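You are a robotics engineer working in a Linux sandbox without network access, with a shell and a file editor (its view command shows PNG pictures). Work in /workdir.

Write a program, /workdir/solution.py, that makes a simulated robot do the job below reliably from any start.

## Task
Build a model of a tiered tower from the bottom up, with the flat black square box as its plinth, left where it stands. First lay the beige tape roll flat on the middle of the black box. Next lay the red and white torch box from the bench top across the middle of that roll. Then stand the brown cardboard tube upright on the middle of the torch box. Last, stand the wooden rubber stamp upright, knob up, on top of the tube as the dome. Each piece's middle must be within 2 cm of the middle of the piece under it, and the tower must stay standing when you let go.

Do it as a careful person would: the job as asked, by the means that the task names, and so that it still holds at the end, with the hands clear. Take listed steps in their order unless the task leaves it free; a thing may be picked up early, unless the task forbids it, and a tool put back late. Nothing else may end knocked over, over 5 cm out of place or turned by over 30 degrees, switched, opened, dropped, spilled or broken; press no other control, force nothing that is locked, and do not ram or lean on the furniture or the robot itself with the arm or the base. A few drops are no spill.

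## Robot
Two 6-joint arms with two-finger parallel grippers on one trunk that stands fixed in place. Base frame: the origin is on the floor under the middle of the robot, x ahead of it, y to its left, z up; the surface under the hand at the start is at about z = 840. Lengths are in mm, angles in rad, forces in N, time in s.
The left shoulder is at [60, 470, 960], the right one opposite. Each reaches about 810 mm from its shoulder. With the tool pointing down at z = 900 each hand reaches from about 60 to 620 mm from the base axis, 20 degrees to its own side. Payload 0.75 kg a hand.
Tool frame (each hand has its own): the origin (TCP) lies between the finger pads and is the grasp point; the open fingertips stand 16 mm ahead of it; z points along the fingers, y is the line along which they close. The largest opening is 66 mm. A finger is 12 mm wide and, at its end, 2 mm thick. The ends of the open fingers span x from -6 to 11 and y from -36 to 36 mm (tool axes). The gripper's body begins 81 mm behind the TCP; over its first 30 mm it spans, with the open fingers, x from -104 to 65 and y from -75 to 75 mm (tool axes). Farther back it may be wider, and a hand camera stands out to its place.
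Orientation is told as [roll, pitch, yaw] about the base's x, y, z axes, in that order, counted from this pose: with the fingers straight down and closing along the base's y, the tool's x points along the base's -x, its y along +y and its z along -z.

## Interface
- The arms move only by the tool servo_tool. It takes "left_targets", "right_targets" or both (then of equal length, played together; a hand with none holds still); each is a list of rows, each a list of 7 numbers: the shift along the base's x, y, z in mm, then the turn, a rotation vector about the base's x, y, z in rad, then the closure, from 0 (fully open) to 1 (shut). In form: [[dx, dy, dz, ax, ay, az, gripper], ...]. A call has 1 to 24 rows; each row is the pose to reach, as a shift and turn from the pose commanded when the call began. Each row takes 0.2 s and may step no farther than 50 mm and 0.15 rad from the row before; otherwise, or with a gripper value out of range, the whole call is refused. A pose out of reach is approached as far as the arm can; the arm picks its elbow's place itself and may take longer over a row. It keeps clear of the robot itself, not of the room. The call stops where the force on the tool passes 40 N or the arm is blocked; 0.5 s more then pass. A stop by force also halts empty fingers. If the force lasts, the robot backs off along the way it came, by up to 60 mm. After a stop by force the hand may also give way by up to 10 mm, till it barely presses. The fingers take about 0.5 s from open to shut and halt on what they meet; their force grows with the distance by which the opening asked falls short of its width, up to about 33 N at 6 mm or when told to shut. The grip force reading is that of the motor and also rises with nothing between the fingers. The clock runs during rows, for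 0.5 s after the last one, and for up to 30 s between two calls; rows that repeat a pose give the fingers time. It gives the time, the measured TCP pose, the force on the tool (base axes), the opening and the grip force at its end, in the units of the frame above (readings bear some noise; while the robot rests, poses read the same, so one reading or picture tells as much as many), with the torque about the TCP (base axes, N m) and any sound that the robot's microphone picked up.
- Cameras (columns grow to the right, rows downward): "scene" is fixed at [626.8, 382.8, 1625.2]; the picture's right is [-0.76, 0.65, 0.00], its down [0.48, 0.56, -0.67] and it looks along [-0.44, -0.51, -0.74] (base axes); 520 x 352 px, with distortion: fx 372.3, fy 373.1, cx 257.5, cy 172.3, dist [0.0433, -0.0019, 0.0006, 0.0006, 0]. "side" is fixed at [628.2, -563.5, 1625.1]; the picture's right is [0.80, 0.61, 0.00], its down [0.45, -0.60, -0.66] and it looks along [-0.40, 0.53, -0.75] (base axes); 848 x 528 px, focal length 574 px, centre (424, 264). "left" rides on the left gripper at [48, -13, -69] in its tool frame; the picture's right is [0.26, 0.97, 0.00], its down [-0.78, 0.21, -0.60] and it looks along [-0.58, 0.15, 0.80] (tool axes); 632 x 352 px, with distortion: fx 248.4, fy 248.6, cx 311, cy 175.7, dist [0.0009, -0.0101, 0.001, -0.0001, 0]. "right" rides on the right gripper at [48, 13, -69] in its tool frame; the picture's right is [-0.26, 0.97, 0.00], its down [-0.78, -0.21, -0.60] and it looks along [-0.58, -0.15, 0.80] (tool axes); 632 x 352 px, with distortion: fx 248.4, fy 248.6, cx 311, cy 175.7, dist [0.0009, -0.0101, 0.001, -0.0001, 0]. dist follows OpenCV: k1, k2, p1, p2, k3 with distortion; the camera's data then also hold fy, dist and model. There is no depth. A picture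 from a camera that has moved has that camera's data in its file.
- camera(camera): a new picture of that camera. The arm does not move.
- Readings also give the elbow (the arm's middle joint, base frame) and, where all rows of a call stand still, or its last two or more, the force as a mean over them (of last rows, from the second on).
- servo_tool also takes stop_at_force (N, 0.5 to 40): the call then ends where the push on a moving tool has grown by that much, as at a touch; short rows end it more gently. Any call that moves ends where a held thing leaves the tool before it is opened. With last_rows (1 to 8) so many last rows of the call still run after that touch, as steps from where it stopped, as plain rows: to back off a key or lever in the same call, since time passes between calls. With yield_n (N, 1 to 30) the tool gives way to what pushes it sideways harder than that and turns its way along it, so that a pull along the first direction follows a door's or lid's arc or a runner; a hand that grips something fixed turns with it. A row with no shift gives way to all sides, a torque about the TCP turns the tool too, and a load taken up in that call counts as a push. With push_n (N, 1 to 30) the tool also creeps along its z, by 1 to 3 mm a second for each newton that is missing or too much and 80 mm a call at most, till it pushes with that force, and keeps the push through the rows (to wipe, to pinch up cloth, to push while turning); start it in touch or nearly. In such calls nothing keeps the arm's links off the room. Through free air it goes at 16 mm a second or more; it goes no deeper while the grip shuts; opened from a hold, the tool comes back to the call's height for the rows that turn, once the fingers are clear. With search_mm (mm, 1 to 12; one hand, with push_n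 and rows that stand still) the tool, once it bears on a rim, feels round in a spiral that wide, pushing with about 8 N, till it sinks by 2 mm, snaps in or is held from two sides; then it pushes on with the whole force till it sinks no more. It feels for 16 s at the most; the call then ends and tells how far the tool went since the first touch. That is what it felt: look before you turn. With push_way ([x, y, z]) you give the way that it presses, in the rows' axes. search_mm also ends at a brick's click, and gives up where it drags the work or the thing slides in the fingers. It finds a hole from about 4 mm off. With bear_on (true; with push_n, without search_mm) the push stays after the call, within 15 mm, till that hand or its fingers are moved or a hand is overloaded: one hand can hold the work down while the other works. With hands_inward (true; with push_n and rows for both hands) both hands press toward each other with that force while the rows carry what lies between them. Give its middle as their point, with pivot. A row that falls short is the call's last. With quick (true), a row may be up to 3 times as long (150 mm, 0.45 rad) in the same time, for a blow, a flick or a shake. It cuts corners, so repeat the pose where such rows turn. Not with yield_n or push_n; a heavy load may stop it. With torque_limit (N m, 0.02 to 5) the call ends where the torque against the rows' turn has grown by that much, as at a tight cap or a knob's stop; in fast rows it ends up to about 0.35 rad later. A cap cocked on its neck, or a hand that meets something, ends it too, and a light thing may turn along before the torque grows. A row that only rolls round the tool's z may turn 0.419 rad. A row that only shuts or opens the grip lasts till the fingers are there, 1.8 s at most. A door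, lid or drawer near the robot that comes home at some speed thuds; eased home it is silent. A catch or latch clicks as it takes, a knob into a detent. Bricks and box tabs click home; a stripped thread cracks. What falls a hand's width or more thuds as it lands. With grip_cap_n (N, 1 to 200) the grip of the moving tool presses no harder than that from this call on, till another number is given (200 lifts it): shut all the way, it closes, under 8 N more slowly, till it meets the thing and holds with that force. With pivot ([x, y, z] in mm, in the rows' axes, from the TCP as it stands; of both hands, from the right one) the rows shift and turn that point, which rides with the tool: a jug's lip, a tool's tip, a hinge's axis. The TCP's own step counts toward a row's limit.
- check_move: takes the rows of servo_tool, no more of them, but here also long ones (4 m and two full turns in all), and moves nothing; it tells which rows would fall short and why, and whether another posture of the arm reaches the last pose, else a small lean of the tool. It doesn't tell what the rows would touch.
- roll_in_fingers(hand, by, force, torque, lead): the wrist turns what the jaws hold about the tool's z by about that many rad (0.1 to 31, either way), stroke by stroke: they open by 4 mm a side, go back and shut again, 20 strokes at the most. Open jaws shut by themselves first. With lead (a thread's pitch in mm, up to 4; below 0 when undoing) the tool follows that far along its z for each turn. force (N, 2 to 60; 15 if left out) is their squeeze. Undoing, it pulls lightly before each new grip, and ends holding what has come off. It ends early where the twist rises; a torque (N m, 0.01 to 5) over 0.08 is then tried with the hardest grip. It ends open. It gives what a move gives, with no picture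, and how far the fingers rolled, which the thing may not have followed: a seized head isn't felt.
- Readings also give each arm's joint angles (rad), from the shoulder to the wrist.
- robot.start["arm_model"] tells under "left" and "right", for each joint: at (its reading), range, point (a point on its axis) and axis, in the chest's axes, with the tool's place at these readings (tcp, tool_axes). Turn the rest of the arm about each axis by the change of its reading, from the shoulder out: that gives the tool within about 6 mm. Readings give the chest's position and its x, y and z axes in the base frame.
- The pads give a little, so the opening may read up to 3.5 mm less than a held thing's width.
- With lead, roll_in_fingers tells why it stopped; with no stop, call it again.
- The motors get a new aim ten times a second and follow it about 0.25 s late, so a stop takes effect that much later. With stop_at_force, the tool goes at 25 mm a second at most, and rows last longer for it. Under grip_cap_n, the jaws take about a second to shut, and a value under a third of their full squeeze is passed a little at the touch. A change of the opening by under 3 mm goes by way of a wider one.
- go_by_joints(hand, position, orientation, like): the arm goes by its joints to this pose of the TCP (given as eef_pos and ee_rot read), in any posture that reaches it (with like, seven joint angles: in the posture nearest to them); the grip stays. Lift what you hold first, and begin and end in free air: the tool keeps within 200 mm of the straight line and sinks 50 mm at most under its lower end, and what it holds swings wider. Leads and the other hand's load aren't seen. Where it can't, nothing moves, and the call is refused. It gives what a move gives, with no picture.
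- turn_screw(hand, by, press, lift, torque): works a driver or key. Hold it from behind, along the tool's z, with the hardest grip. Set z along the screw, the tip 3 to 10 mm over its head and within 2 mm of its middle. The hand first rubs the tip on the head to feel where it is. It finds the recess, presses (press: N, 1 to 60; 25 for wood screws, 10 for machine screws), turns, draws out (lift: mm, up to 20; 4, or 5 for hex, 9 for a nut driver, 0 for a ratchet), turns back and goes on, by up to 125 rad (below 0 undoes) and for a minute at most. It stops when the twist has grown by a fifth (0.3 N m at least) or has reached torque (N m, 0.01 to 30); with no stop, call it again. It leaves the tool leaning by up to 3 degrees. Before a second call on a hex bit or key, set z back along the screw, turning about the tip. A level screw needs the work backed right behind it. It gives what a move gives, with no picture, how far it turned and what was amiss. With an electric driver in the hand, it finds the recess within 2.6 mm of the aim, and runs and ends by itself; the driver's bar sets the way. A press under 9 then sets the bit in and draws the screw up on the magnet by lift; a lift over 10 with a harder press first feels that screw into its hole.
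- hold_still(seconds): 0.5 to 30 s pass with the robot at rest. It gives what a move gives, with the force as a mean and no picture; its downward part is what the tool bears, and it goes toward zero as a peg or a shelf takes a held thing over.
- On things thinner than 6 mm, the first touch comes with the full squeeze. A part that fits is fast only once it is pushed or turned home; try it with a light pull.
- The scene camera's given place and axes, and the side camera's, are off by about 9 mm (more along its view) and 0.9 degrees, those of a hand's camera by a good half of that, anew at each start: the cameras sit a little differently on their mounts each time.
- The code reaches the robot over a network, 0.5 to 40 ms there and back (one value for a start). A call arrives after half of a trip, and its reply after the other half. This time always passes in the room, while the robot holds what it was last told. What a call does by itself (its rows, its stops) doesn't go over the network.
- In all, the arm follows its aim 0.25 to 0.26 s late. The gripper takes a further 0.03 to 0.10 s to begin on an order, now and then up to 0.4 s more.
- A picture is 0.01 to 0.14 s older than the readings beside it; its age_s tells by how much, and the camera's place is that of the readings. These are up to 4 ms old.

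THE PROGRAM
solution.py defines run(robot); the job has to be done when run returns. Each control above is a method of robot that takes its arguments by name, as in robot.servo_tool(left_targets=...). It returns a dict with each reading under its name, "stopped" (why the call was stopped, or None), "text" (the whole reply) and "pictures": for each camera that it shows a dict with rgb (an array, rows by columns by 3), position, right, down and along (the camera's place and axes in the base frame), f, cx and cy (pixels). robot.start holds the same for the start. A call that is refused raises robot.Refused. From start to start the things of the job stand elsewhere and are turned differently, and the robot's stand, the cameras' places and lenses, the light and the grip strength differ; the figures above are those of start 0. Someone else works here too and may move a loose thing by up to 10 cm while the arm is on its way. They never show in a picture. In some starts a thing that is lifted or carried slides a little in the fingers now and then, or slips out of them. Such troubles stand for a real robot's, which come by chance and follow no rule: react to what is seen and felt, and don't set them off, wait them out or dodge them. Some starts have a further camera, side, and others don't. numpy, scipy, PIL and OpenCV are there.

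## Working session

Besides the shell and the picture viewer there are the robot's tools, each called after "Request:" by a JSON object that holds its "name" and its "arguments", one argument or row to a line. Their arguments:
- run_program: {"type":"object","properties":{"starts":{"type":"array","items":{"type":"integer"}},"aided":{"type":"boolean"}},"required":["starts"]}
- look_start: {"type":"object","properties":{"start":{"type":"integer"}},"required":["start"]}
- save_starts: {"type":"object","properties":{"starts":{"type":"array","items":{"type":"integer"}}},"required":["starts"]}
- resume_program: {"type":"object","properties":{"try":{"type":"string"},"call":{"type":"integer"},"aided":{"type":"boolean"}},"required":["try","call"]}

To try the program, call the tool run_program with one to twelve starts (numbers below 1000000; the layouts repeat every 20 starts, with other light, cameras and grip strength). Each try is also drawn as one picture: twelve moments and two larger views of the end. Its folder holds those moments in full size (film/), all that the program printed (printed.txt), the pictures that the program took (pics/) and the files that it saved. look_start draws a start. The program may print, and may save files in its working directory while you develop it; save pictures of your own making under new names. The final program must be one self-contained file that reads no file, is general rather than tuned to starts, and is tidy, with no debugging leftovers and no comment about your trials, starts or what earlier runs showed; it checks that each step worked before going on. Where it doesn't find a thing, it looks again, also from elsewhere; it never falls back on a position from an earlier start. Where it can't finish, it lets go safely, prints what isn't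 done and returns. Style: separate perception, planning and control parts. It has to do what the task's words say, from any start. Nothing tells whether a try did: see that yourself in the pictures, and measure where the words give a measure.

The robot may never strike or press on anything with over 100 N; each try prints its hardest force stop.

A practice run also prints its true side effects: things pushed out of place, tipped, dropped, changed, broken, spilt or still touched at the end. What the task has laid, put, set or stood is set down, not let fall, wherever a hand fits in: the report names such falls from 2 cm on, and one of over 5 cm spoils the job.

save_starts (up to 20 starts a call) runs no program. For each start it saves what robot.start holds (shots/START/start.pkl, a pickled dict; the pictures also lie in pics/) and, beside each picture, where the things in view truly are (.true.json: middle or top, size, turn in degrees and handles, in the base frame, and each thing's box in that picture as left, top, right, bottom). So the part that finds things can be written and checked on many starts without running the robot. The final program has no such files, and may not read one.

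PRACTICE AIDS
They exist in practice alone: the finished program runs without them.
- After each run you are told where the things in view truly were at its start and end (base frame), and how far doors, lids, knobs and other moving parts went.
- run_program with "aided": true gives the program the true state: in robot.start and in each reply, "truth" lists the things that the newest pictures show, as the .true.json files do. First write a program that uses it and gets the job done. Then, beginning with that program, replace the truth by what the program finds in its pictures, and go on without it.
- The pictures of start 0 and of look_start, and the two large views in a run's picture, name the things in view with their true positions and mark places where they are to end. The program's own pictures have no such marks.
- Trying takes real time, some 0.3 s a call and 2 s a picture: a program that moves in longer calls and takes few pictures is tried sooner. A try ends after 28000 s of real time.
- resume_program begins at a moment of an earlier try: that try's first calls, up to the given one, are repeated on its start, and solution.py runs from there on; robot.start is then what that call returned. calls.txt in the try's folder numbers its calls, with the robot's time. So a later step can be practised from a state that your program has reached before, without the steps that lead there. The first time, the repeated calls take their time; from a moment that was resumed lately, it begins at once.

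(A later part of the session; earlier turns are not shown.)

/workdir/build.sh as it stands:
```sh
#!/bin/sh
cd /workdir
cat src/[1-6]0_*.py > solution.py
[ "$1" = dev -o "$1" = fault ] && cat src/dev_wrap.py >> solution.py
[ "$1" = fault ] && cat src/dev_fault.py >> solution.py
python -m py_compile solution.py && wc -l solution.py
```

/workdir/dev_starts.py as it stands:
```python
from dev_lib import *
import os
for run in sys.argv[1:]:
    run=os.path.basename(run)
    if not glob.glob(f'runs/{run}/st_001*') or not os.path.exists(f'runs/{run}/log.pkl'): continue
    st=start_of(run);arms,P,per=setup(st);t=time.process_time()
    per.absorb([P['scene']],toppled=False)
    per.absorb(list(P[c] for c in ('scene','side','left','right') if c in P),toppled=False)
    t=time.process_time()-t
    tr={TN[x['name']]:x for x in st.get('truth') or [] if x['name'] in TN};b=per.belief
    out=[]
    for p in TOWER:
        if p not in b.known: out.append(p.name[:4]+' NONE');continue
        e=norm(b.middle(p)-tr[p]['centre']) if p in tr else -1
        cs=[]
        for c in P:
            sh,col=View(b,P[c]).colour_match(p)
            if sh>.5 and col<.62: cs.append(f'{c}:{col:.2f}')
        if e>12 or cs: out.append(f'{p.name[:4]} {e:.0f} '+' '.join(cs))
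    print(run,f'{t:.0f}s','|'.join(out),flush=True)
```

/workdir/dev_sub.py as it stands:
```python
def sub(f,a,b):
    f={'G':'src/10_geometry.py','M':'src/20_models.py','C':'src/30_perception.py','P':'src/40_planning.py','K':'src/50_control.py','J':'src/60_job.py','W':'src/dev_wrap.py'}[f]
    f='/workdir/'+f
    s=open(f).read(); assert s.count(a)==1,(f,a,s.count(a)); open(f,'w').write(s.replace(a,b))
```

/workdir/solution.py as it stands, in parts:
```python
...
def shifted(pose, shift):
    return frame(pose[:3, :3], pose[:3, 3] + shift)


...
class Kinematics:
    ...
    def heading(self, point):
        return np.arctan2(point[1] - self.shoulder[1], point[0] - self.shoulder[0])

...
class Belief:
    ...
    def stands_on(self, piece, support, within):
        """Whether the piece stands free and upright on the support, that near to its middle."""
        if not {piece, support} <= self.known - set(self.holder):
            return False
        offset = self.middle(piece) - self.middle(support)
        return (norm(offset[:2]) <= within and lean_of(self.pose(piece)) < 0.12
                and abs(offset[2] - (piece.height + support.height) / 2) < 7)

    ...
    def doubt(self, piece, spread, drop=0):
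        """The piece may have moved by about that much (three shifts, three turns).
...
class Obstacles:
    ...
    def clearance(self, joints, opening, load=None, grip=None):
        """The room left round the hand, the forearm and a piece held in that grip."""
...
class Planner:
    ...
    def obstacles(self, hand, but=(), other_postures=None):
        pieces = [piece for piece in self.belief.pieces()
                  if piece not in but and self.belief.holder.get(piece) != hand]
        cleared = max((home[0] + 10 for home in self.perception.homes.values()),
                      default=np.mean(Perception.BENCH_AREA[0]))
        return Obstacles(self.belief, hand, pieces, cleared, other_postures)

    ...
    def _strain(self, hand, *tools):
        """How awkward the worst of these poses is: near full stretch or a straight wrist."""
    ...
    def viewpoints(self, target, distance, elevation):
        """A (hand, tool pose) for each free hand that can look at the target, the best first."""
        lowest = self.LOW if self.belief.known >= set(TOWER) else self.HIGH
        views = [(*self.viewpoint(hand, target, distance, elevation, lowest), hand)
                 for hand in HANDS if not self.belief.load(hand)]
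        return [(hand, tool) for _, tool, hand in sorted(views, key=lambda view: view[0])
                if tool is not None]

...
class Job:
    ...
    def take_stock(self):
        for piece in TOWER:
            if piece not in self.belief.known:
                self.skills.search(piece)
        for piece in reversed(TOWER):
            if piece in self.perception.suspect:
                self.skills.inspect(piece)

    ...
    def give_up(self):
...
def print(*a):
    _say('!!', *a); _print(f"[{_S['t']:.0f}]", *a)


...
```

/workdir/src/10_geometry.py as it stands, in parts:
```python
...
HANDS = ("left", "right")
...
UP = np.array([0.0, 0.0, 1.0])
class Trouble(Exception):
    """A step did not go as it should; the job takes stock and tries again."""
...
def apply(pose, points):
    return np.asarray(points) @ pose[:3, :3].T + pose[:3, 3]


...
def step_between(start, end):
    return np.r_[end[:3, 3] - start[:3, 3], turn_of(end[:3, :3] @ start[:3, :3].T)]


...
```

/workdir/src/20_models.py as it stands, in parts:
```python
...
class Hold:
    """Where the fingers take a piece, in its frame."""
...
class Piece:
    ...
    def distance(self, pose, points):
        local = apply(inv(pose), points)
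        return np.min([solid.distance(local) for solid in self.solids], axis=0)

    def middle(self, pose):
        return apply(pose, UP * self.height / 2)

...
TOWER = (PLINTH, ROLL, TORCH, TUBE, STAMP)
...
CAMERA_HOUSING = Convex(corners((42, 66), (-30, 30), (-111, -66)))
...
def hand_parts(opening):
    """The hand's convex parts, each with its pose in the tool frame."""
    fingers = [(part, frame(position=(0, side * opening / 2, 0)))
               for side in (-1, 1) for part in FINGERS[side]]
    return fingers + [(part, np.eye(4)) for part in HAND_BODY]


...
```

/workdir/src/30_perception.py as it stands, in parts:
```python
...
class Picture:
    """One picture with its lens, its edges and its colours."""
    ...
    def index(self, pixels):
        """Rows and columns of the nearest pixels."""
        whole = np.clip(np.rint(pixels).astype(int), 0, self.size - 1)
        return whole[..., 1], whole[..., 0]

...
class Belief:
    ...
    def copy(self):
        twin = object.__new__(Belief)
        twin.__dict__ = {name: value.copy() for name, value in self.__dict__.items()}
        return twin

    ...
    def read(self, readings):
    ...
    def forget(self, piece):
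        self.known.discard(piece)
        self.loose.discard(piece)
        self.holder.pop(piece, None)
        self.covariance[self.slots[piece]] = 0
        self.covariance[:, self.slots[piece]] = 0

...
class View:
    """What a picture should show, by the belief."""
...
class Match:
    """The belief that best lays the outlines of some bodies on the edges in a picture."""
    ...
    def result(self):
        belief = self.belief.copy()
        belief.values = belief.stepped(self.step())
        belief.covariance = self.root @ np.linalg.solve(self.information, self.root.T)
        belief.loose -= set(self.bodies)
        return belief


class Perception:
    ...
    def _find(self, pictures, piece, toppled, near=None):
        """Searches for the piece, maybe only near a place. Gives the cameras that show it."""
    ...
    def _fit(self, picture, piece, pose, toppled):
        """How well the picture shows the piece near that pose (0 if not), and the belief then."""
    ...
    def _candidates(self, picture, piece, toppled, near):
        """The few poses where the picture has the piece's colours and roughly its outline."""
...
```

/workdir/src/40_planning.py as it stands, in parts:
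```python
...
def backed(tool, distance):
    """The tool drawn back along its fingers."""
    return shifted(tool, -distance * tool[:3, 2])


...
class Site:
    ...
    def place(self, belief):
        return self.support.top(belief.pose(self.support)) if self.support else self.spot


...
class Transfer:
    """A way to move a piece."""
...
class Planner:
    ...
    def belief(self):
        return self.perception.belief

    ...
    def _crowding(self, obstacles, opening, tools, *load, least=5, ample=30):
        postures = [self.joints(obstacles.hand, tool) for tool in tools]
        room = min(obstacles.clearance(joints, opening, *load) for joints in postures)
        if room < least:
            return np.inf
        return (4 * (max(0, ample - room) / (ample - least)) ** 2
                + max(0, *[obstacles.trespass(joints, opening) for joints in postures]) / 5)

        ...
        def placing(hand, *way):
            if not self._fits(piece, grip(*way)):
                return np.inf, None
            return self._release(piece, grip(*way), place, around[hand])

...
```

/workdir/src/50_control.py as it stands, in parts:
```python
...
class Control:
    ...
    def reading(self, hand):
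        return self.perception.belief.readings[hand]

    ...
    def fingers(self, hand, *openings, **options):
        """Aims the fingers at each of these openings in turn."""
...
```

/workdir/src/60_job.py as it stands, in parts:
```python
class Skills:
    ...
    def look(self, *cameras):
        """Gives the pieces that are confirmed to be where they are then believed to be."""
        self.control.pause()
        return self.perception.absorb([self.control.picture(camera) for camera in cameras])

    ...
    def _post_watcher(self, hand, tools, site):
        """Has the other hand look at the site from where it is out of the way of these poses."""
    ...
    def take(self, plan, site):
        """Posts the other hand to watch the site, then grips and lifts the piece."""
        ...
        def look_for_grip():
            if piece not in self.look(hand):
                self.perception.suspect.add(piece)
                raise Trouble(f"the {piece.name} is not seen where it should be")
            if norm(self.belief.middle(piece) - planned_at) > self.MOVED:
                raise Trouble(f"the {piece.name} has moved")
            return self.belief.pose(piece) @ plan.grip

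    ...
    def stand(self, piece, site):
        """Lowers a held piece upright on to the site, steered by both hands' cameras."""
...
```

View /workdir/v/m.png

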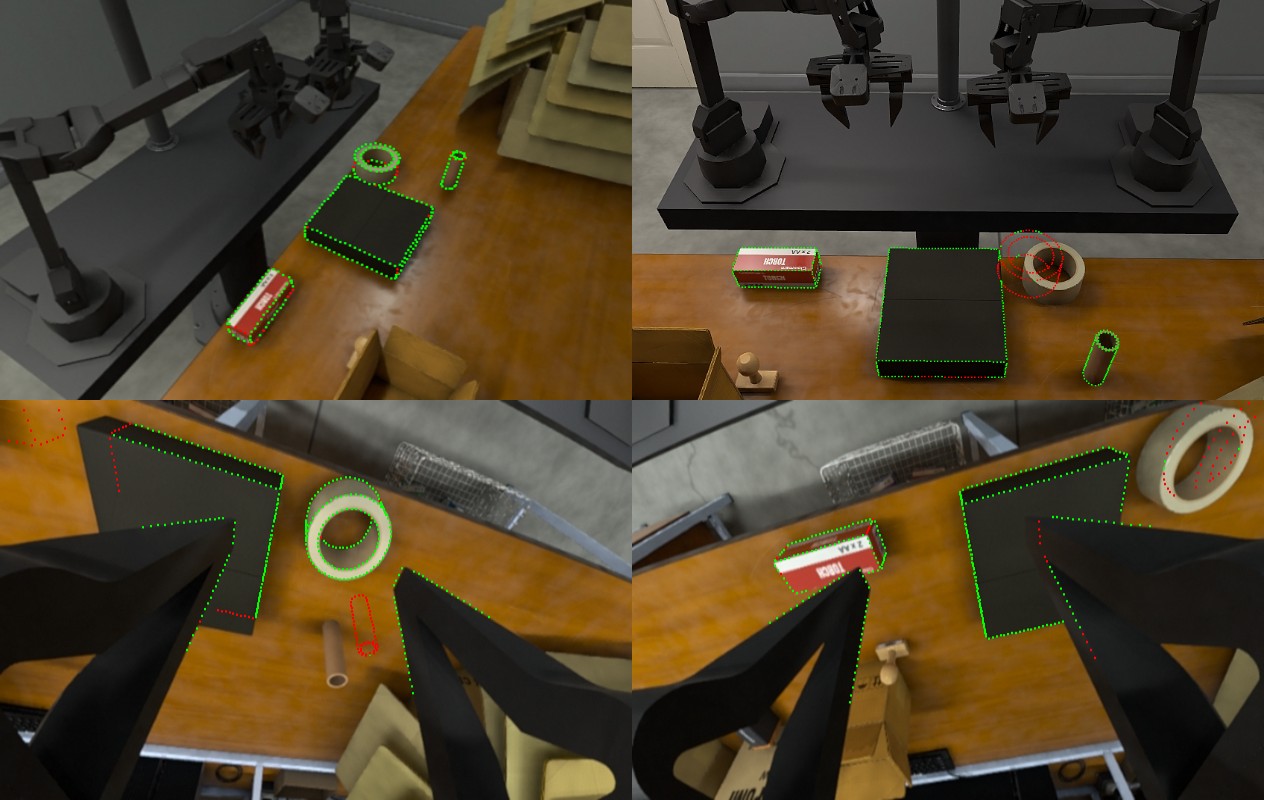

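```bash
cd /workdir && export OMP_NUM_THREADS=1 && python - <<'E'
from dev_sub import sub
sub('C','''    def absorb(self, pictures, toppled=True):
        """Takes in pictures of one moment. Gives the pieces that a hand's camera has confirmed."""
        witnesses''','''    def survey(self, pictures):
        """Takes in the first pictures one by one, while all pieces stand upright on the bench."""
        for count, picture in enumerate(pictures):
            self.absorb([picture], earlier=pictures[:count])
        self.disturbed = True

    def absorb(self, pictures, earlier=()):
        """Takes in pictures of one moment. Gives the pieces that a hand's camera has confirmed."""
        witnesses''')
sub('C','''                witnesses[piece] = self._find(pictures, piece, toppled)
''','''                witnesses[piece] = self._find(piece, pictures, earlier)
''')
sub('C','''                    witnesses[piece] = self._find(pictures, piece, toppled, self.belief.middle(piece))
''','''                    near = self.belief.middle(piece)
                    witnesses[piece] = self._find(piece, pictures, earlier, near)
''')
sub('C','''        self.bench_colours = {}
''','''        self.bench_colours = {}
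        self.disturbed = False      # pieces may have toppled, or lie on one another
''')
sub('C','''        self.belief.forget(piece)

    # ---- following''','''        if refuted:
            self.homes.pop(piece, None)
        self.belief.forget(piece)

    # ---- following''')
sub('C','''    def _find(self, pictures, piece, toppled, near=None):
        """Searches for the piece, maybe only near a place. Gives the cameras that show it."""
        best, best_score, best_witnesses = self.belief, 0.85, set()
        for picture in pictures:
            for pose in self._candidates(picture, piece, toppled, near):
                score, trial = self._fit(picture, piece, pose, toppled)
                witnesses = {picture.camera}
                for other in pictures if score else ():
                    if other is not picture and View(trial, other).count(piece) >= Match.FEWEST_POINTS:
                        match = Match(trial, other, [piece])
                        score += match.support[piece] - self.FAIR
                        if match.support[piece] >= self.FAIR:
                            trial = match.result()
                            witnesses.add(other.camera)
                if score > best_score:''','''    def _find(self, piece, pictures, earlier, near=None):
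        """Searches for the piece, maybe only near a place. Gives the cameras that show it."""
        best, best_score, best_witnesses = self.belief, 0.85, set()
        for picture in pictures:
            others = [other for other in [*pictures, *earlier] if other is not picture]
            for pose in self._candidates(picture, piece, near):
                score, trial = self._fit(picture, piece, pose)
                witnesses = {picture.camera}
                for other in others if score else ():
                    if View(trial, other).count(piece) >= Match.FEWEST_POINTS:
                        match = Match(trial, other, [piece])
                        score += max(match.support[piece], self.HIDDEN) - self.FAIR
                        if match.support[piece] >= self.FAIR:
                            trial = match.result()
                            witnesses.add(other.camera)
                if score > best_score:''')
sub('C','''    PLAIN_SIGHT = 35 ''','''    HIDDEN = 0.5            # the least that a second picture counts for: clutter may be in the way
    PLAIN_SIGHT = 35 ''')
sub('C','''    def _fit(self, picture, piece, pose, toppled):''','''    def _fit(self, picture, piece, pose):''')
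sub('C','''        trial, spread = self.belief.copy(), np.array(self.TUMBLED if toppled else self.SPOTTED)
''','''        trial = self.belief.copy()
        spread = np.array(self.TUMBLED if self.disturbed else self.SPOTTED)
''')
sub('C','''        for lower in TOWER[:TOWER.index(piece)]:
''','''        for lower in TOWER[:TOWER.index(piece)] if self.disturbed else ():
''')
sub('C','''    def _candidates(self, picture, piece, toppled, near):''','''    def _candidates(self, picture, piece, near):''')
sub('C','''for rest in piece.toppled if toppled]''','''for rest in piece.toppled if self.disturbed]''')
sub('J','''        for camera in [*self.fixed_cameras, *HANDS]:
            self.perception.absorb([pictures[camera]], toppled=False)
''','''        self.perception.survey([pictures[camera] for camera in [*self.fixed_cameras, *HANDS]])
''')
E
sed -n 70,109p src/dev_wrap.py; grep -n "toppled=\|_find\|_fit(" dev_*.py | cut -c1-170
```

```text
        text += f" lean {np.degrees(lean_of(b.pose(p))):.1f}" + (f"/{tr[p]['tilt']}" if p in tr else '') + f" inhand{b.values[p][:3, 3]}"
    _say(name, 'ok:' + ','.join(p.name[:4] for p in TOWER if p in confirmed), 'MISSED:' * bool(missed) + ','.join(p.name[:4] for p in missed), text)


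def _snapshot(per, pic):
    b = per.belief; nm = lambda k: k.name if isinstance(k, Piece) else k
    return dict(values={nm(k): v for k, v in b.values.items()}, cov=b.covariance.copy(), known=[p.name for p in b.known], loose=[p.name for p in b.loose],
                holder={p.name: h for p, h in b.holder.items()}, readings={h: (r.joints, r.opening) for h, r in b.readings.items()})


def _moved(c, r, b, hand, postures, pace):
    arm = c.perception.belief.arms[hand]; q = c.reading(hand).joints
    e = step_between(arm.pose(postures[-1]), arm.pose(q)); d = step_between(arm.pose(b), arm.pose(postures[-1]))
    _say(f"  move {hand} by {d[:3]} err {e[:3]} {np.degrees(norm(e[3:])):.1f}deg dq {((postures[-1] - b) * 1000).round()} eq {((q - postures[-1]) * 1000).round()} F {_S['last'][hand + '_contact_force']} op {c.reading(hand).opening}")


def _planned(pl, r, b, piece, place):
    if r is None: return _say('no plan', piece.name)
    tool = pl.belief.pose(piece) @ r.grip
    _say(f"PLAN {piece.name} {r.hand} tilt {np.degrees(np.arccos(-r.grip[2, 2])):.0f} head {np.degrees(heading_of(tool)):.0f} -> {np.degrees(heading_of(r.release)):.0f} flip {r.upside_down}",
         pl.belief.joints_for(r.hand, tool), pl.belief.joints_for(r.hand, r.release), f"cpu {time.process_time() - b:.1f}")


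_wrap(Perception, '_follow', _absorbed, _snapshot)
_wrap(Perception, '_find', lambda per, r, b, pics, piece, *a, **k: _say('FIND', piece.name, [p.camera for p in pics], r, per.belief.pose(piece)[:3, 3] if r else '', f"lean {np.degrees(lean_of(per.belief.pose(piece))):.0f}" if r else ''))
_wrap(Control, 'move', _moved, lambda c, hand, *a: c.reading(hand).joints)
_wrap(Control, 'fingers', lambda c, r, b, hand, *o, **k: _say('  fingers', hand, np.round(o), '->', c.reading(hand).opening, (_S.get('last') or {}).get(hand + '_grasp_force')))
_wrap(Planner, 'transfer', _planned, lambda *a: time.process_time())
for _n in ('make_safe', 'inspect', 'search', 'take', 'stand', '_put_back', '_let_go'):
    _wrap(Skills, _n, None, lambda sk, *a, _n=_n: _say('==', _n, getattr(getattr(a[0], 'piece', a[0]), 'name', '') if a else ''))
_run = run


def run(robot):
    try:
        _run(_Spy(robot))
    except Exception:
        print(traceback.format_exc())
    _say('END cpu', time.process_time())
    pickle.dump(_S['log'], open('log.pkl', 'wb'))
dev_starts.py:7:    per.absorb([P['scene']],toppled=False)
dev_starts.py:8:    per.absorb(list(P[c] for c in ('scene','side','left','right') if c in P),toppled=False)
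dev_tmp.py:5:per.absorb([P['scene']],toppled=False);rep('scene')
```

```bash
cd /workdir && export OMP_NUM_THREADS=1 && python - <<'E'
from dev_sub import sub
sub('W',"lambda per, r, b, pics, piece, *a, **k:","lambda per, r, b, piece, pics, *a, **k:")
sub('M','''    hold=Hold({(0, 0, 25): 0, (0, 0, 33): 3, (-30, 0, 28): 8, (30, 0, 28): 8},
''','''    hold=Hold({(0, 0, 25): 0, (0, 0, 33): 3, (-12, 0, 28): 2.5, (12, 0, 28): 2.5,
               (-30, 0, 28): 8, (30, 0, 28): 8},
''')
sub('P','''            if not self._fits(piece, grip(*way)):
''','''            if not self._fits(hand, piece, grip(*way)):
''')
sub('P','''    @staticmethod
    def _fits(piece, grip):
        """Whether the open hand can come to the grip without touching the piece."""
        return all(part.distance(apply(inv(backed(grip, back) @ place), piece.skin)).min() > 3
                   for part, place in hand_parts(piece.hold.opening) + [(CAMERA_HOUSING, np.eye(4))]
                   for back in (0, 15, 30))
''','''    def _fits(self, hand, piece, grip):
        """Whether the open hand can come to the grip without touching the piece or being blinded."""
        parts = [*hand_parts(piece.hold.opening), (CAMERA_HOUSING, np.eye(4))]
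        before_lens = apply(grip @ self.belief.values["camera", hand], [UP * Picture.NEAREST])
        return piece.distance(np.eye(4), before_lens).min() > 3 and all(
            part.distance(apply(inv(backed(grip, back) @ place), piece.skin)).min() > 3
            for part, place in parts for back in (0, 15, 30))
''')
sub('C','''    FAINT = 2.5 ''','''    NEAREST = 20               # mm of depth from which things show
    FAINT = 2.5 ''')
sub('C','''        return (depth > 20) & (pixels > 3).all(-1) & (pixels < self.size - 4).all(-1)''','''        return (depth > self.NEAREST) & (pixels > 3).all(-1) & (pixels < self.size - 4).all(-1)''')
sub('P','''        self.perception = perception

    @property''','''        self.perception = perception
        self.failures = []      # transfers that went wrong

    @property''')
sub('P','''            tools = [backed(tool, back) for back in (0, self.APPROACH / 2, self.APPROACH)]
            return cost + self._crowding(around[hand], hold.opening, tools, least=2)
''','''            tools = [backed(tool, back) for back in (0, self.APPROACH / 2, self.APPROACH)]
            return (cost + self._crowding(around[hand], hold.opening, tools, least=2)
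                    + self._ill_luck(piece, hand, tool))
''')
sub('P','''    def _pick_cost(self, hand, tool):''','''    def _ill_luck(self, piece, hand, tool):
        """The cost of a grip like one that has gone wrong more than once."""
        alike = sum(plan.piece is piece and plan.hand == hand
                    and norm(step_between(plan.pick, tool)[3:]) < 0.15 for plan in self.failures)
        return 8 * max(0, alike - 1)

    def _pick_cost(self, hand, tool):''')
sub('P','''    release: np.ndarray     # the tool as it lets go
''','''    pick: np.ndarray        # the tool as it grips
    release: np.ndarray     # the tool as it lets go
''')
sub('P','''        return Transfer(piece, hand, inv(ends[upside_down]) @ tool, upside_down, placing(hand, *way)[1])
''','''        return Transfer(piece, hand, inv(ends[upside_down]) @ tool, upside_down,
                        tool, placing(hand, *way)[1])
''')
sub('J','''        if plan is not None:
            self.skills.take(plan, site)
            self.skills.stand(piece, site)
        return plan is not None
''','''        if plan is None:
            return False
        try:
            self.skills.take(plan, site)
            self.skills.stand(piece, site)
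        except Trouble:
            self.planner.failures.append(plan)
            raise
        return True
''')
sub('J','''        self._post_watcher(hand, [self.belief.pose(piece) @ plan.grip, plan.release], site)
''','''        self._post_watcher(hand, [plan.pick, plan.release], site)
''')
sub('J','''        def look_for_grip():
            if piece not in self.look(hand):
                self.perception.suspect.add(piece)
                raise Trouble(f"the {piece.name} is not seen where it should be")
''','''        def look_for_grip():
            self.look(hand)
            if piece in self.perception.suspect:
                raise Trouble(f"the {piece.name} is not seen where it should be")
''')
sub('J','''        self.control.fingers(hand, piece.hold.opening)
        grip = look_for_grip()
''','''        self.control.fingers(hand, piece.hold.opening)
        self.perception.suspect.add(piece)
        grip = look_for_grip()
''')
E
python - <<'E'
import re
s=open('/workdir/dev_starts.py').read()
s=s.replace("    per.absorb([P['scene']],toppled=False)\n","").replace("per.absorb(list(P[c] for c in ('scene','side','left','right') if c in P),toppled=False)","per.survey([P[c] for c in ('scene','side','left','right') if c in P and not (c=='side' and os.environ.get('NOSIDE'))])")
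open('/workdir/dev_starts.py','w').write(s)
E
cat dev_plan.py
(python dev_starts.py runs/008_* runs/009_* > /tmp/s1.txt 2>&1 &  python dev_starts.py runs/010_* runs/011_* > /tmp/s2.txt 2>&1; wait); cat /tmp/s1.txt /tmp/s2.txt | cut -c1-150 | grep -v "s $"
```

```text
from dev_lib import *
import os
np.set_printoptions(precision=1)
def perceived(s):
    st=pickle.load(open(f'shots/{s}/start.pkl','rb')); tr=shot_truth(s)
    arms,P,per=setup(st)
    for p,t in tr.items():
        yaw=np.radians(t['yaw']); per.belief.put(p,frame(turn(UP*yaw),(*t['centre'][:2],840)),np.zeros(6))
    per.homes={p:np.r_[t['centre'][:2],840.] for p,t in tr.items() if p is not PLINTH}
    return per
for s in map(int,sys.argv[1:]):
    per=perceived(s); pl=Planner(per); b=per.belief
    for sup,p in zip(TOWER,TOWER[1:]):
        t=time.process_time(); place=sup.top(b.pose(sup)); r=pl.transfer(p,place)
        if r is None: print(s,p.name,'NONE'); b.put(p,frame(position=place),np.zeros(6)); continue
        tool=b.pose(p)@r.grip; ob=pl.obstacles(r.hand,[p],[]); arm=b.arms[r.hand]
        q,q2=b.joints_for(r.hand,tool),b.joints_for(r.hand,r.release)
        w=other_hand(r.hand); v=pl.lookout(r.hand,[tool,r.release],place); cam=v@b.values['camera',w]; c=norm(cam[:3,3]-place); el=np.degrees(np.arcsin((cam[2,3]-place[2])/c)); isrest=np.allclose(v,pl.rest(w))
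        print(s,f"{p.name[:6]} {r.hand:5s} at {apply(r.grip,PAD).round()} tilt {np.degrees(np.arccos(-r.grip[2, 2])):.0f} head {np.degrees(heading_of(tool)):4.0f}({np.degrees(arm.heading(tool[:3,3])):4.0f}) -> {np.degrees(heading_of(r.release)):4.0f}({np.degrees(arm.heading(place)):4.0f})",q[3:],q2[3:],f'slack {arm.slack(tool):.0f} {arm.slack(r.release):.0f} room {ob.clearance(q,p.hold.opening):.0f} {ob.clearance(q2,p.hold.opening):.0f} view d{c:.0f} el{el:.0f} {"REST"*isrest} {time.process_time()-t:.1f}s',flush=True)
        b.put(p,r.release@inv(r.grip),np.zeros(6))
008_start102 14s card 7 side:0.54|rubb 2 scene:0.59
008_start105 15s blac 13 |torc 17 |card 10 side:0.58|rubb 16 
009_start102 18s card 7 side:0.61|rubb 2 scene:0.59
009_start105 17s blac 13 |torc 17 |card 10 side:0.58|rubb 16 
009_start112 13s rubb 5 right:0.51
009_start113 14s card 4 scene:0.61|rubb 4 side:0.41
009_start118 19s card 5 side:0.60
010_start200 13s card 5 scene:0.57
010_start202 14s card 6 scene:0.61
010_start205 14s card 7 scene:0.52
010_start206 14s card 3 scene:0.59
010_start207 16s card 2 side:0.53
011_start223 16s rubb 9 side:0.61
011_start224 12s card 7 side:0.44
011_start233 13s card 1 scene:0.59
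011_start234 18s card 2 side:0.55
011_start238 16s torc 3 scene:0.59
```

```bash
cd /workdir && export OMP_NUM_THREADS=1 && sed 's/t=time.process_time(); place=sup.top(b.pose(sup)); r=pl.transfer(p,place)/t=time.process_time(); place=sup.top(b.pose(sup))\n        if p is ROLL: b.put(p,frame(position=place),np.zeros(6)); continue\n        r=pl.transfer(p,place)/' dev_plan.py > dev_plan2.py; (python dev_plan2.py $(seq 0 19) > /tmp/p1.txt 2>&1 & NOSIDE=1 python dev_starts.py runs/009_* runs/010_* runs/011_* > /tmp/s2.txt 2>&1; wait); grep torch /tmp/p1.txt | cut -c1-170; grep "NONE\|Error" /tmp/p1.txt; grep "NONE\|[a-z] [0-9][0-9] " /tmp/s2.txt | cut -c1-120
```

```text
0 torch  right at [-0. -0. 25.] tilt 20 head   90(  25) ->   53(  53) [ 0.5  0.8 -1.7] [-0.   1.1 -0. ] slack 317 76 room 11 12 view d300 el17  9.8s
1 torch  right at [ 0. -0. 25.] tilt 20 head   90(  38) ->   51(  51) [ 0.4  0.8 -1.3] [ 0.   1.1 -0. ] slack 203 61 room 11 12 view d300 el17  9.1s
2 torch  right at [-0. -0. 25.] tilt 25 head   90(  31) ->   52(  52) [ 0.6  0.8 -1.7] [-0.  1. -0.] slack 291 57 room 11 11 view d300 el16  7.0s
3 torch  right at [ 0. -0. 25.] tilt 30 head   90(  43) ->   58(  58) [ 0.8  0.7 -1.6] [ 0.   0.9 -0. ] slack 273 63 room 11 11 view d300 el17  6.3s
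4 torch  right at [ 0. -0. 33.] tilt 40 head   90(  36) ->   52(  52) [ 1.   0.8 -1.9] [ 0.   0.8 -0. ] slack 244 48 room 19 16 view d300 el17  4.4s
5 torch  right at [-0. -0. 25.] tilt 25 head   90(  36) ->   51(  51) [ 0.6  0.7 -1.6] [-0.  1. -0.] slack 286 65 room 11 11 view d300 el17  8.0s
6 torch  right at [ 0. -0. 25.] tilt 30 head   90(  23) ->   39(  51) [ 0.7  0.9 -1.9] [-0.2  0.9  0.3] slack 240 68 room 11 10 view d300 el17  6.7s
7 torch  right at [-0. -0. 25.] tilt 25 head   90(  26) ->   52(  52) [ 0.6  0.8 -1.7] [ 0.  1. -0.] slack 253 57 room 11 11 view d300 el17  6.5s
8 torch  right at [-0. -0. 25.] tilt 25 head   90(  42) ->   52(  52) [ 0.6  0.7 -1.5] [-0.  1. -0.] slack 297 57 room 11 11 view d300 el16  7.1s
9 torch  right at [ 0. -0. 25.] tilt 30 head   90(  51) ->   58(  58) [ 0.8  0.6 -1.5] [ 0.   0.9 -0. ] slack 309 63 room 11 11 view d300 el17  8.6s
10 torch  right at [-0. -0. 25.] tilt 25 head   90(  30) ->   52(  52) [ 0.6  0.8 -1.7] [-0.  1. -0.] slack 290 57 room 11 11 view d300 el16  6.1s
11 torch  left  at [-0. -0. 33.] tilt 35 head  -90( -69) ->  -48( -48) [ 0.4  0.8 -0.6] [-0.   0.5 -0. ] slack 48 245 room 19 17 view d363 el17  11.5s
12 torch  right at [-0. -0. 25.] tilt 30 head  -90(  36) ->   40(  52) [-0.4  1.5  2.5] [-0.2  0.9  0.3] slack 106 73 room 8 9 view d300 el17  22.2s
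13 torch  right at [-0. -0. 25.] tilt 10 head   90(  18) ->   47(  47) [ 0.2  0.8 -1.5] [-0.   1.3 -0. ] slack 297 80 room 12 12 view d300 el17  11.6s
14 torch  right at [12. -0. 28.] tilt 35 head   90(  33) ->   43(  55) [ 0.9  0.8 -1.9] [-0.2  0.9  0.3] slack 271 62 room 12 12 view d300 el16  5.2s
15 torch  right at [-0. -0. 25.] tilt 25 head   90(  36) ->   52(  52) [ 0.6  0.8 -1.5] [-0.  1. -0.] slack 245 57 room 11 11 view d300 el17  4.7s
16 torch  right at [ 0. -0. 25.] tilt 30 head   90(  27) ->   47(  47) [ 0.7  0.9 -1.7] [ 0.   0.9 -0. ] slack 193 64 room 11 10 view d300 el17  4.2s
17 torch  right at [-0. -0. 25.] tilt 25 head   90(  39) ->   25(  49) [ 0.6  0.7 -1.5] [-0.2  1.   0.6] slack 268 79 room 11 11 view d300 el16  7.9s
18 torch  right at [ 0. -0. 25.] tilt 30 head   90(  40) ->   51(  51) [ 0.7  0.7 -1.6] [ 0.  1. -0.] slack 236 51 room 11 10 view d300 el16  4.2s
19 torch  right at [ 0. -0. 33.] tilt 35 head   90(  37) ->   62(  50) [ 0.8  0.8 -1.8] [ 0.2  0.9 -0.3] slack 233 63 room 19 17 view d300 el17  3.4s
009_start105 11s blac 13 side:0.50|tape 9 side:0.50|torc 18 side:0.50|card 11 side:0.50|rubb 18 side:0.50
009_start115 12s blac 7 side:0.50|tape 10 side:0.50|torc 4 side:0.50|card 8 scene:0.62 side:0.50|rubb 4 side:0.50
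009_start116 10s blac 9 side:0.50|tape 8 side:0.50|torc 12 side:0.50|card 10 side:0.50|rubb 12 side:0.50
009_start117 13s blac 9 side:0.50|tape 10 side:0.50|torc 11 side:0.50|card 9 side:0.50|rubb 13 side:0.50
009_start118 14s blac 6 side:0.50|tape 6 side:0.50|torc 9 side:0.50|card 5 side:0.50|rubb 13 side:0.50
010_start205 14s blac 10 side:0.50|tape 4 side:0.50|torc 16 side:0.50|card 9 scene:0.52 side:0.50|rubb 17 side:0.50
011_start225 10s blac 6 side:0.50|tape 5 side:0.50|torc 10 side:0.50|card 8 side:0.50|rubb 11 side:0.50
011_start226 10s blac 4 side:0.50|tape 4 side:0.50|torc 9 side:0.50|card 4 side:0.50|rubb NONE
011_start227 8s blac 8 side:0.50|tape 9 side:0.50|torc NONE|card 10 side:0.50|rubb 5 side:0.50
011_start234 10s blac 5 side:0.50|tape 6 side:0.50|torc 11 side:0.50|card 9 side:0.50|rubb 11 side:0.50
011_start236 12s blac 5 side:0.50|tape 7 side:0.50|torc 8 side:0.50|card 10 side:0.50|rubb 8 side:0.50
```

```bash
cd /workdir && cat src/10_geometry.py; awk 'length>100 {print FILENAME":"FNR": "$0}' src/[1-6]0_*.py; python -m pyflakes solution.py 2>&1 | head -3
```

```text
"""Builds a tiered tower on the black box: tape roll, torch box, cardboard tube, rubber stamp.

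Perception fits the known shapes of the pieces to the edges in the pictures. The same fit
calibrates the arms and the cameras, whose readings are a few degrees off. Planning chooses a
hand, a grip and a route that are in reach and clear. Control moves the soft joints there.
Lengths are in mm, angles in rad, poses are 4 x 4 matrices.
"""
import contextlib
import functools
import itertools
from dataclasses import dataclass

import cv2
import numpy as np
from numpy.linalg import inv, norm
from scipy.ndimage import gaussian_filter1d
from scipy.spatial import ConvexHull
from scipy.spatial.transform import Rotation

HANDS = ("left", "right")
BENCH_Z = 840.0
UP = np.array([0.0, 0.0, 1.0])


class Trouble(Exception):
    """A step did not go as it should; the job takes stock and tries again."""


class Stopped(Trouble):
    """A move has ended early: at a touch, or at the joints' own friction near full stretch."""


class Impasse(Exception):
    """There is no way to go on with the job."""


# ======================================================================================
# Geometry
# ======================================================================================

def turn(vector):
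    return cv2.Rodrigues(np.asarray(vector, float))[0]


def turn_of(matrix):
    return cv2.Rodrigues(np.ascontiguousarray(matrix))[0].ravel()


def frame(rotation=np.eye(3), position=(0, 0, 0)):
    pose = np.eye(4)
    pose[:3, :3], pose[:3, 3] = rotation, position
    return pose


def frame_of_axes(axes, position):
    """The pose whose x, y and z axes come nearest to the three given ones."""
    u, _, v = np.linalg.svd(np.transpose(axes))
    return frame(u @ v, position)


def apply(pose, points):
    return np.asarray(points) @ pose[:3, :3].T + pose[:3, 3]


def unit(vectors):
    return vectors / (norm(vectors, axis=-1, keepdims=True) + 1e-12)


def shifted(pose, shift):
    return frame(pose[:3, :3], pose[:3, 3] + shift)


def nudged(pose, step):
    """The pose shifted by step[:3] and turned about its own origin by step[3:]."""
    return frame(turn(step[3:]) @ pose[:3, :3], pose[:3, 3] + step[:3])


def step_between(start, end):
    return np.r_[end[:3, 3] - start[:3, 3], turn_of(end[:3, :3] @ start[:3, :3].T)]


def lean_of(pose):
    return np.arccos(np.clip(pose[2, 2], -1, 1))


def levelled(pose, position):
    """The upright pose at that position that is turned most nearly like the given one."""
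    axis = unit(np.cross(pose[:3, 2], UP))
    return frame(turn(axis * lean_of(pose)) @ pose[:3, :3], position)


def facing(heading, tilt):
    """A tool that closes level and leans from straight down by tilt, toward heading."""
    return turn(heading * UP) @ turn([0, -tilt, 0]) @ np.diag([-1.0, 1.0, -1.0])


def corners(xs, ys, zs):
    return np.stack(np.meshgrid(xs, ys, zs, indexing="ij"), -1).reshape(-1, 3).astype(float)


def circle(radius, z, count):
    angles = np.arange(count) * 2 * np.pi / count
    return np.c_[radius * np.cos(angles), radius * np.sin(angles), np.full(count, z)]


def stacked(parts):
    """Joins (points, tangents) pairs."""
    if not parts:
        return np.zeros((0, 3)), np.zeros((0, 3))
    return np.vstack([p for p, _ in parts]), np.vstack([t for _, t in parts])


def along_line(start, end, spacing):
    """Evenly spaced points within a straight edge, with its direction."""
    start, end = np.asarray(start, float), np.asarray(end, float)
    count = max(2, int(norm(end - start) / spacing))
    shares = (np.arange(count)[:, None] + 0.5) / count
    return start + shares * (end - start), np.tile(unit(end - start), (count, 1))


def skin(distance, low, high, spacing):
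    """Points on the surface of a solid that lies between two corners."""
    grid = corners(*[np.arange(a - spacing / 2, b + spacing, spacing) for a, b in zip(low, high)])
    points = grid[abs(distance(grid)) < 0.75 * spacing]
    depth = distance(points)
    outward = unit(np.transpose([distance(points + 0.1 * axis) - depth for axis in np.eye(3)]))
    points = points - depth[:, None] * outward
    return points[np.unique(np.rint(points / (0.7 * spacing)), axis=0, return_index=True)[1]]


class Convex:
    """A convex solid. Every solid tells how far points are from it and which ones it hides."""

    def __init__(self, vertices):
        self.vertices = np.asarray(vertices, float)
        planes = np.unique(ConvexHull(self.vertices).equations.round(6), axis=0)
        self.normals, self.offsets = planes[:, :3], planes[:, 3]

    def distance(self, points):
        return (points @ self.normals.T + self.offsets).max(1)

    def skin(self):
        return skin(self.distance, self.vertices.min(0), self.vertices.max(0), 22)

    def hides(self, eye, points, margin):
        outside = self.normals @ eye + self.offsets - margin
        rate = (points - eye) @ self.normals.T
        rate[abs(rate) < 1e-9] = 1e-9
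        crossing = -outside / rate
        enters = np.where(rate < 0, crossing, 0).max(1, initial=0)
        leaves = np.where(rate > 0, crossing, 1).min(1, initial=1)
        return enters < leaves


class Block(Convex):
    """A box around the z axis. Its outline is the edges of the faces turned to the eye."""

    def __init__(self, length, width, bottom, top):
        self.half = np.array([length, width, top - bottom]) / 2
        self.middle = UP * (top + bottom) / 2
        super().__init__(corners(*[(-1, 1)] * 3) * self.half + self.middle)

    def distance(self, points):
        beyond = abs(points - self.middle) - self.half
        return norm(np.maximum(beyond, 0), axis=1) + np.minimum(beyond.max(1), 0)

    def outline(self, eye, spacing):
        edges = []
        for axis, signs in itertools.product(range(3), corners([0], (-1, 1), (-1, 1))):
            side = np.roll(signs, axis)
            if ((eye - self.middle) * side > self.half).any():
                centre = self.middle + side * self.half
                half = np.eye(3)[axis] * (self.half[axis] - 1.5)
                edges.append(along_line(centre - half, centre + half, spacing))
        return stacked(edges)


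class Ring:
    """A hollow cylinder that stands on z = 0."""

    def __init__(self, outer, inner, height):
        self.outer, self.inner, self.height = outer, inner, height

    def distance(self, points):
        radius = norm(points[:, :2], axis=1)
        beyond = np.c_[np.maximum(radius - self.outer, self.inner - radius),
                       abs(points[:, 2] - self.height / 2) - self.height / 2]
        return norm(np.maximum(beyond, 0), axis=1) + np.minimum(beyond.max(1), 0)

    def hides(self, eye, points, margin):
        rays = points - eye

        def within(radius):
            a, b = (rays[:, :2] ** 2).sum(1) + 1e-12, rays[:, :2] @ eye[:2]
            root = np.sqrt(np.maximum(b * b - a * (eye[:2] @ eye[:2] - radius ** 2), 0))
            return (-b - root) / a, (-b + root) / a

        rise = np.where(abs(rays[:, 2]) < 1e-9, 1e-9, rays[:, 2])
        ends = (np.array([[-margin], [self.height + margin]]) - eye[2]) / rise
        wall, bore = within(self.outer + margin), within(self.inner - margin)
        enters = np.maximum(np.maximum(ends.min(0), wall[0]), 0)
        leaves = np.minimum(np.minimum(ends.max(0), wall[1]), 1)
        return (enters < leaves) & ((enters < bore[0]) | (leaves > bore[1]))

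    def outline(self, eye, spacing):
        edges = []
        for radius, z in itertools.product((self.outer, self.inner), (0, self.height)):
            rim = circle(radius, z, max(12, int(2 * np.pi * radius / spacing)))
            edges.append((rim, unit(np.cross(UP, rim))))
        reach = norm(eye[:2])
        for side in (-1, 1) if reach > self.outer else ():
            angle = np.arctan2(eye[1], eye[0]) + side * np.arccos(self.outer / reach)
            foot = self.outer * np.array([np.cos(angle), np.sin(angle), 0])
            edges.append(along_line(foot, foot + UP * self.height, spacing))
        return stacked(edges)


class Lathe:
    """A solid turned about the z axis, given by (height, radius) pairs."""

    def __init__(self, profile):
        self.profile = np.array(profile, float).T
        arc = np.r_[0, np.cumsum(norm(np.diff(self.profile), axis=0))]
        self.z, self.r = (np.interp(np.linspace(0, arc[-1], 80), arc, c) for c in self.profile)
        self.normal_r = np.maximum(gaussian_filter1d(np.gradient(self.z), 2), 1e-3)
        self.normal_z = -gaussian_filter1d(np.gradient(self.r), 2)

    def distance(self, points):
        z = np.clip(points[..., 2], self.z[0], self.z[-1])
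        sideways = norm(points[..., :2], axis=-1) - np.interp(z, *self.profile)
        beyond = abs(points[..., 2] - z)
        return np.where(beyond > 0, np.hypot(np.maximum(sideways, 0), beyond), sideways)

    def hides(self, eye, points, margin):
        rays = points - eye
        lengths = norm(rays, axis=1)[:, None]
        nearest = rays @ (UP * self.z.mean() - eye)[:, None] / lengths
        shares = np.clip((nearest + np.linspace(-35, 35, 24)) / lengths, 0, 1)
        return (self.distance(eye + shares[..., None] * rays[:, None]) < margin).any(1)

    def outline(self, eye, spacing):
        cosine = ((self.r - (eye[2] - self.z) * self.normal_z / self.normal_r)
                  / (norm(eye[:2]) + 1e-6))
        grazed = abs(cosine) < 1
        edges = []
        for side in (-1, 1) if grazed.sum() > 2 else ():
            angle = np.arctan2(eye[1], eye[0]) + side * np.arccos(cosine[grazed])
            outward = np.c_[np.cos(angle), np.sin(angle)]
            points = np.c_[outward * self.r[grazed, None], self.z[grazed]]
            normals = np.c_[outward * self.normal_r[grazed, None], self.normal_z[grazed]]
            arc = np.r_[0, np.cumsum(norm(np.diff(points, axis=0), axis=1))]
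            keep = np.unique(np.searchsorted(arc, np.arange(0, arc[-1], spacing)))
            edges.append((points[keep], unit(np.cross(normals, eye - points))[keep]))
        return stacked(edges)


src/30_perception.py:413:         pixels, normals, motion = pixels[keep], normals[keep], motion[keep].reshape(-1, len(nothing))
src/30_perception.py:425:             best = draws[np.argsort(0.15 * (draws ** 2).sum(1) - 3 * found / len(pixels) ** 0.5)[:25]]
src/30_perception.py:678:                                        or abs(pose[:3, 2] @ other[:3, 2]) < 0.7 for other in chosen):
src/30_perception.py:689:         pixels, normals, depth = view.normals(points[seen] + (spots - middle)[:, None], tangents[seen])
src/40_planning.py:183:                 cost = hold.contacts[contact] + ((abs(tilt) - hold.tilt) / 0.3) ** 2 + 6 * (tilt < 0)
src/40_planning.py:184:                 options += [(cost + self._pick_cost(hand, tool), (hand, (contact, tilt), tool, upside_down))
src/40_planning.py:201:         strain = self._strain(hand, tool, backed(tool, self.APPROACH), shifted(tool, UP * self.HOVER))
src/40_planning.py:207:         """Whether the open hand can come to the grip without touching the piece or being blinded."""
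src/40_planning.py:335:                 or self.obstacles(hand, other_postures=[]).clearance(reading.joints, reading.opening) < 25):
src/50_control.py:31:             reply = self.robot.servo_tool(**{hand + "_targets": np.round(rows, 5).tolist()}, **options)
src/60_job.py:75:             for hand, tool in self.planner.viewpoints(self.belief.middle(piece), distance, elevation)[:1]:
src/60_job.py:310:             if not self.belief.stands_on(piece, support, self.CENTRED_ENOUGH if bears else self.CENTRED):
python3.13: No module named pyflakes
```

```bash
cd /workdir && export OMP_NUM_THREADS=1 && python - <<'E'
from dev_sub import sub
sub('C','''        pixels, normals, motion = pixels[keep], normals[keep], motion[keep].reshape(-1, len(nothing))
''','''        pixels, normals = pixels[keep], normals[keep]
        motion = motion[keep].reshape(-1, len(nothing))
''')
sub('C','''            best = draws[np.argsort(0.15 * (draws ** 2).sum(1) - 3 * found / len(pixels) ** 0.5)[:25]]
''','''            costs = 0.15 * (draws ** 2).sum(1) - 3 * found / len(pixels) ** 0.5
            best = draws[np.argsort(costs)[:25]]
''')
sub('C','''        chosen = []
        for _, pose in sorted(found, key=lambda entry: -entry[0]):
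            if len(chosen) < 4 and all(norm(piece.middle(pose) - piece.middle(other)) > 18
                                       or abs(pose[:3, 2] @ other[:3, 2]) < 0.7 for other in chosen):
                chosen.append(pose)
        return chosen
''','''        return self._distinct(piece, [pose for _, pose in sorted(found, key=lambda hit: -hit[0])])

    @staticmethod
    def _distinct(piece, poses, most=4):
        """The first few poses that differ from each other in place or in lean."""
        chosen = []
        for pose in poses:
            if len(chosen) < most and all(
                    norm(piece.middle(pose) - piece.middle(other)) > 18
                    or abs(pose[:3, 2] @ other[:3, 2]) < 0.7 for other in chosen):
                chosen.append(pose)
        return chosen
''')
sub('C','''        middle = spots.mean(0)
        placed = shifted(pose, middle)
''','''        """How much of the piece's outline the picture has, with the piece at each of the spots."""
        middle = spots.mean(0)
        placed = shifted(pose, middle)
''')
sub('C','''        pixels, normals, depth = view.normals(points[seen] + (spots - middle)[:, None], tangents[seen])
''','''        outlines = points[seen] + (spots - middle)[:, None]
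        pixels, normals, depth = view.normals(outlines, tangents[seen])
''')
sub('P','''                cost = hold.contacts[contact] + ((abs(tilt) - hold.tilt) / 0.3) ** 2 + 6 * (tilt < 0)
                options += [(cost + self._pick_cost(hand, tool), (hand, (contact, tilt), tool, upside_down))
                            for hand in HANDS]
''','''                options += [(hold.cost(contact, tilt) + self._pick_cost(hand, tool),
                             (hand, (contact, tilt), tool, upside_down)) for hand in HANDS]
''')
sub('M','''    slide: float           # that it may slide in the fingers and still be safe to carry
''','''    slide: float           # that it may slide in the fingers and still be safe to carry

    def cost(self, contact, tilt):
        return self.contacts[contact] + ((abs(tilt) - self.tilt) / 0.3) ** 2 + 6 * (tilt < 0)
''')
sub('P','''        strain = self._strain(hand, tool, backed(tool, self.APPROACH), shifted(tool, UP * self.HOVER))
        outward = self.belief.arms[hand].heading(tool[:3, 3])
        astray = norm(tool[:2, 2]) - tool[:2, 2] @ [np.cos(outward), np.sin(outward)]
        return strain + 6 * astray
''','''        outward = self.belief.arms[hand].heading(tool[:3, 3])
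        astray = norm(tool[:2, 2]) - tool[:2, 2] @ [np.cos(outward), np.sin(outward)]
        return self._strain_about(hand, tool) + 6 * astray
''')
sub('P','''            options.append((self._strain(hand, tool, shifted(tool, UP * self.HOVER),
                                         backed(tool, self.APPROACH)), tool))
''','''            options.append((self._strain_about(hand, tool), tool))
''')
sub('P','''    def _crowding(self, obstacles''','''    def _strain_about(self, hand, tool):
        """The strain where a piece is gripped or let go, above that pose and behind it."""
        return self._strain(hand, tool, shifted(tool, UP * self.HOVER), backed(tool, self.APPROACH))

    def _crowding(self, obstacles''')
sub('P','''least=5, ample=30):
''','''least=5, ample=30):
        """The cost of having little room at these poses, or of reaching into the clutter."""
''')
sub('P','''"""Whether the open hand can come to the grip without touching the piece or being blinded."""''','''"""Whether the open hand comes to the grip without touching the piece, and still sees it."""''')
sub('P','''        way = []
        if (tool[2, 3] < self.LOW - 15
                or self.obstacles(hand, other_postures=[]).clearance(reading.joints, reading.opening) < 25):
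''','''        room = self.obstacles(hand, other_postures=[]).clearance(reading.joints, reading.opening)
        way = []
        if tool[2, 3] < self.LOW - 15 or room < 25:
''')
sub('K','''        try:
            reply = self.robot.servo_tool(**{hand + "_targets": np.round(rows, 5).tolist()}, **options)
''','''        targets = {hand + "_targets": np.round(rows, 5).tolist()}
        try:
            reply = self.robot.servo_tool(**targets, **options)
''')
sub('J','''        for distance, elevation in ((270, 0.75), (330, 0.35)):
            for hand, tool in self.planner.viewpoints(self.belief.middle(piece), distance, elevation)[:1]:
''','''        for distance, elevation in ((270, 0.75), (330, 0.35)):
            target = self.belief.middle(piece)
            for hand, tool in self.planner.viewpoints(target, distance, elevation)[:1]:
''')
sub('J','''        for support, piece, upper in zip(TOWER, TOWER[1:], [*TOWER[2:], None]):
            bears = self.belief.stands_on(upper, piece, self.CENTRED_ENOUGH)
            if not self.belief.stands_on(piece, support, self.CENTRED_ENOUGH if bears else self.CENTRED):
''','''        """The lowest piece that is not yet in its place, or None."""
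        for support, piece, upper in zip(TOWER, TOWER[1:], [*TOWER[2:], None]):
            bears = self.belief.stands_on(upper, piece, self.CENTRED_ENOUGH)
            within = self.CENTRED_ENOUGH if bears else self.CENTRED
            if not self.belief.stands_on(piece, support, within):
''')
sub('J','''class Skills:
''','''# ======================================================================================
# Skills
# ======================================================================================

class Skills:
''')
sub('J','''    def take_stock(self):
''','''    def take_stock(self):
        """Searches for the pieces that are lost, and looks closely at those in doubt."""
''')
sub('J','''    def give_up(self):
''','''    def give_up(self):
        """Sets down what is held, takes the hands away and tells what is not done."""
''')
E
tail -c 200 src/50_control.py | cat -A | tail -4; ./build.sh; awk 'length>100 {print FNR": "$0}' solution.py
python - <<'E'
import ast,re
src=open('/workdir/solution.py').read();t=ast.parse(src)
names=set()
for n in ast.walk(t):
    if isinstance(n,(ast.FunctionDef,ast.ClassDef)): names.add(n.name)
    if isinstance(n,ast.Assign):
        for x in ast.walk(n):
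            if isinstance(x,ast.Name) and isinstance(x.ctx,ast.Store): names.add(x.id)
            if isinstance(x,ast.Attribute) and isinstance(x.ctx,ast.Store): names.add(x.attr)
print([n for n in names if len(re.findall(r'\b'+n+r'\b',src))<2])
E
grep -n -B3 -A1 "^# ====" solution.py | grep -v "^[0-9]*.# " | head -50 | cut -c1-60
```

```text
            self.closure[hand] = closures[-1]$
            self._send(hand, [[0] * 6 + [closure] for closure in closures], **options)$
$
$
2034 solution.py
[]
34-    """There is no way to go on with the job."""
35-
36-
40-
--
255-        return stacked(edges)
256-
257-
261-
--
478-        return cls(joints if agree else told, reply[hand
479-
480-
484-
--
1182-        return (evidence * shown).sum(1) / np.maximum(s
1183-
1184-
1188-
--
1570-        return [[]] + [[joints] for joints in postures 
1571-
1572-
1576-
--
1672-            self._send(hand, [[0] * 6 + [closure] for c
1673-
1674-
1678-
--
1916-        self.look(other_hand(hand), hand)
1917-
1918-
1922-
```

```bash
cd /workdir && ./build.sh dev
```

```text
2143 solution.py
```

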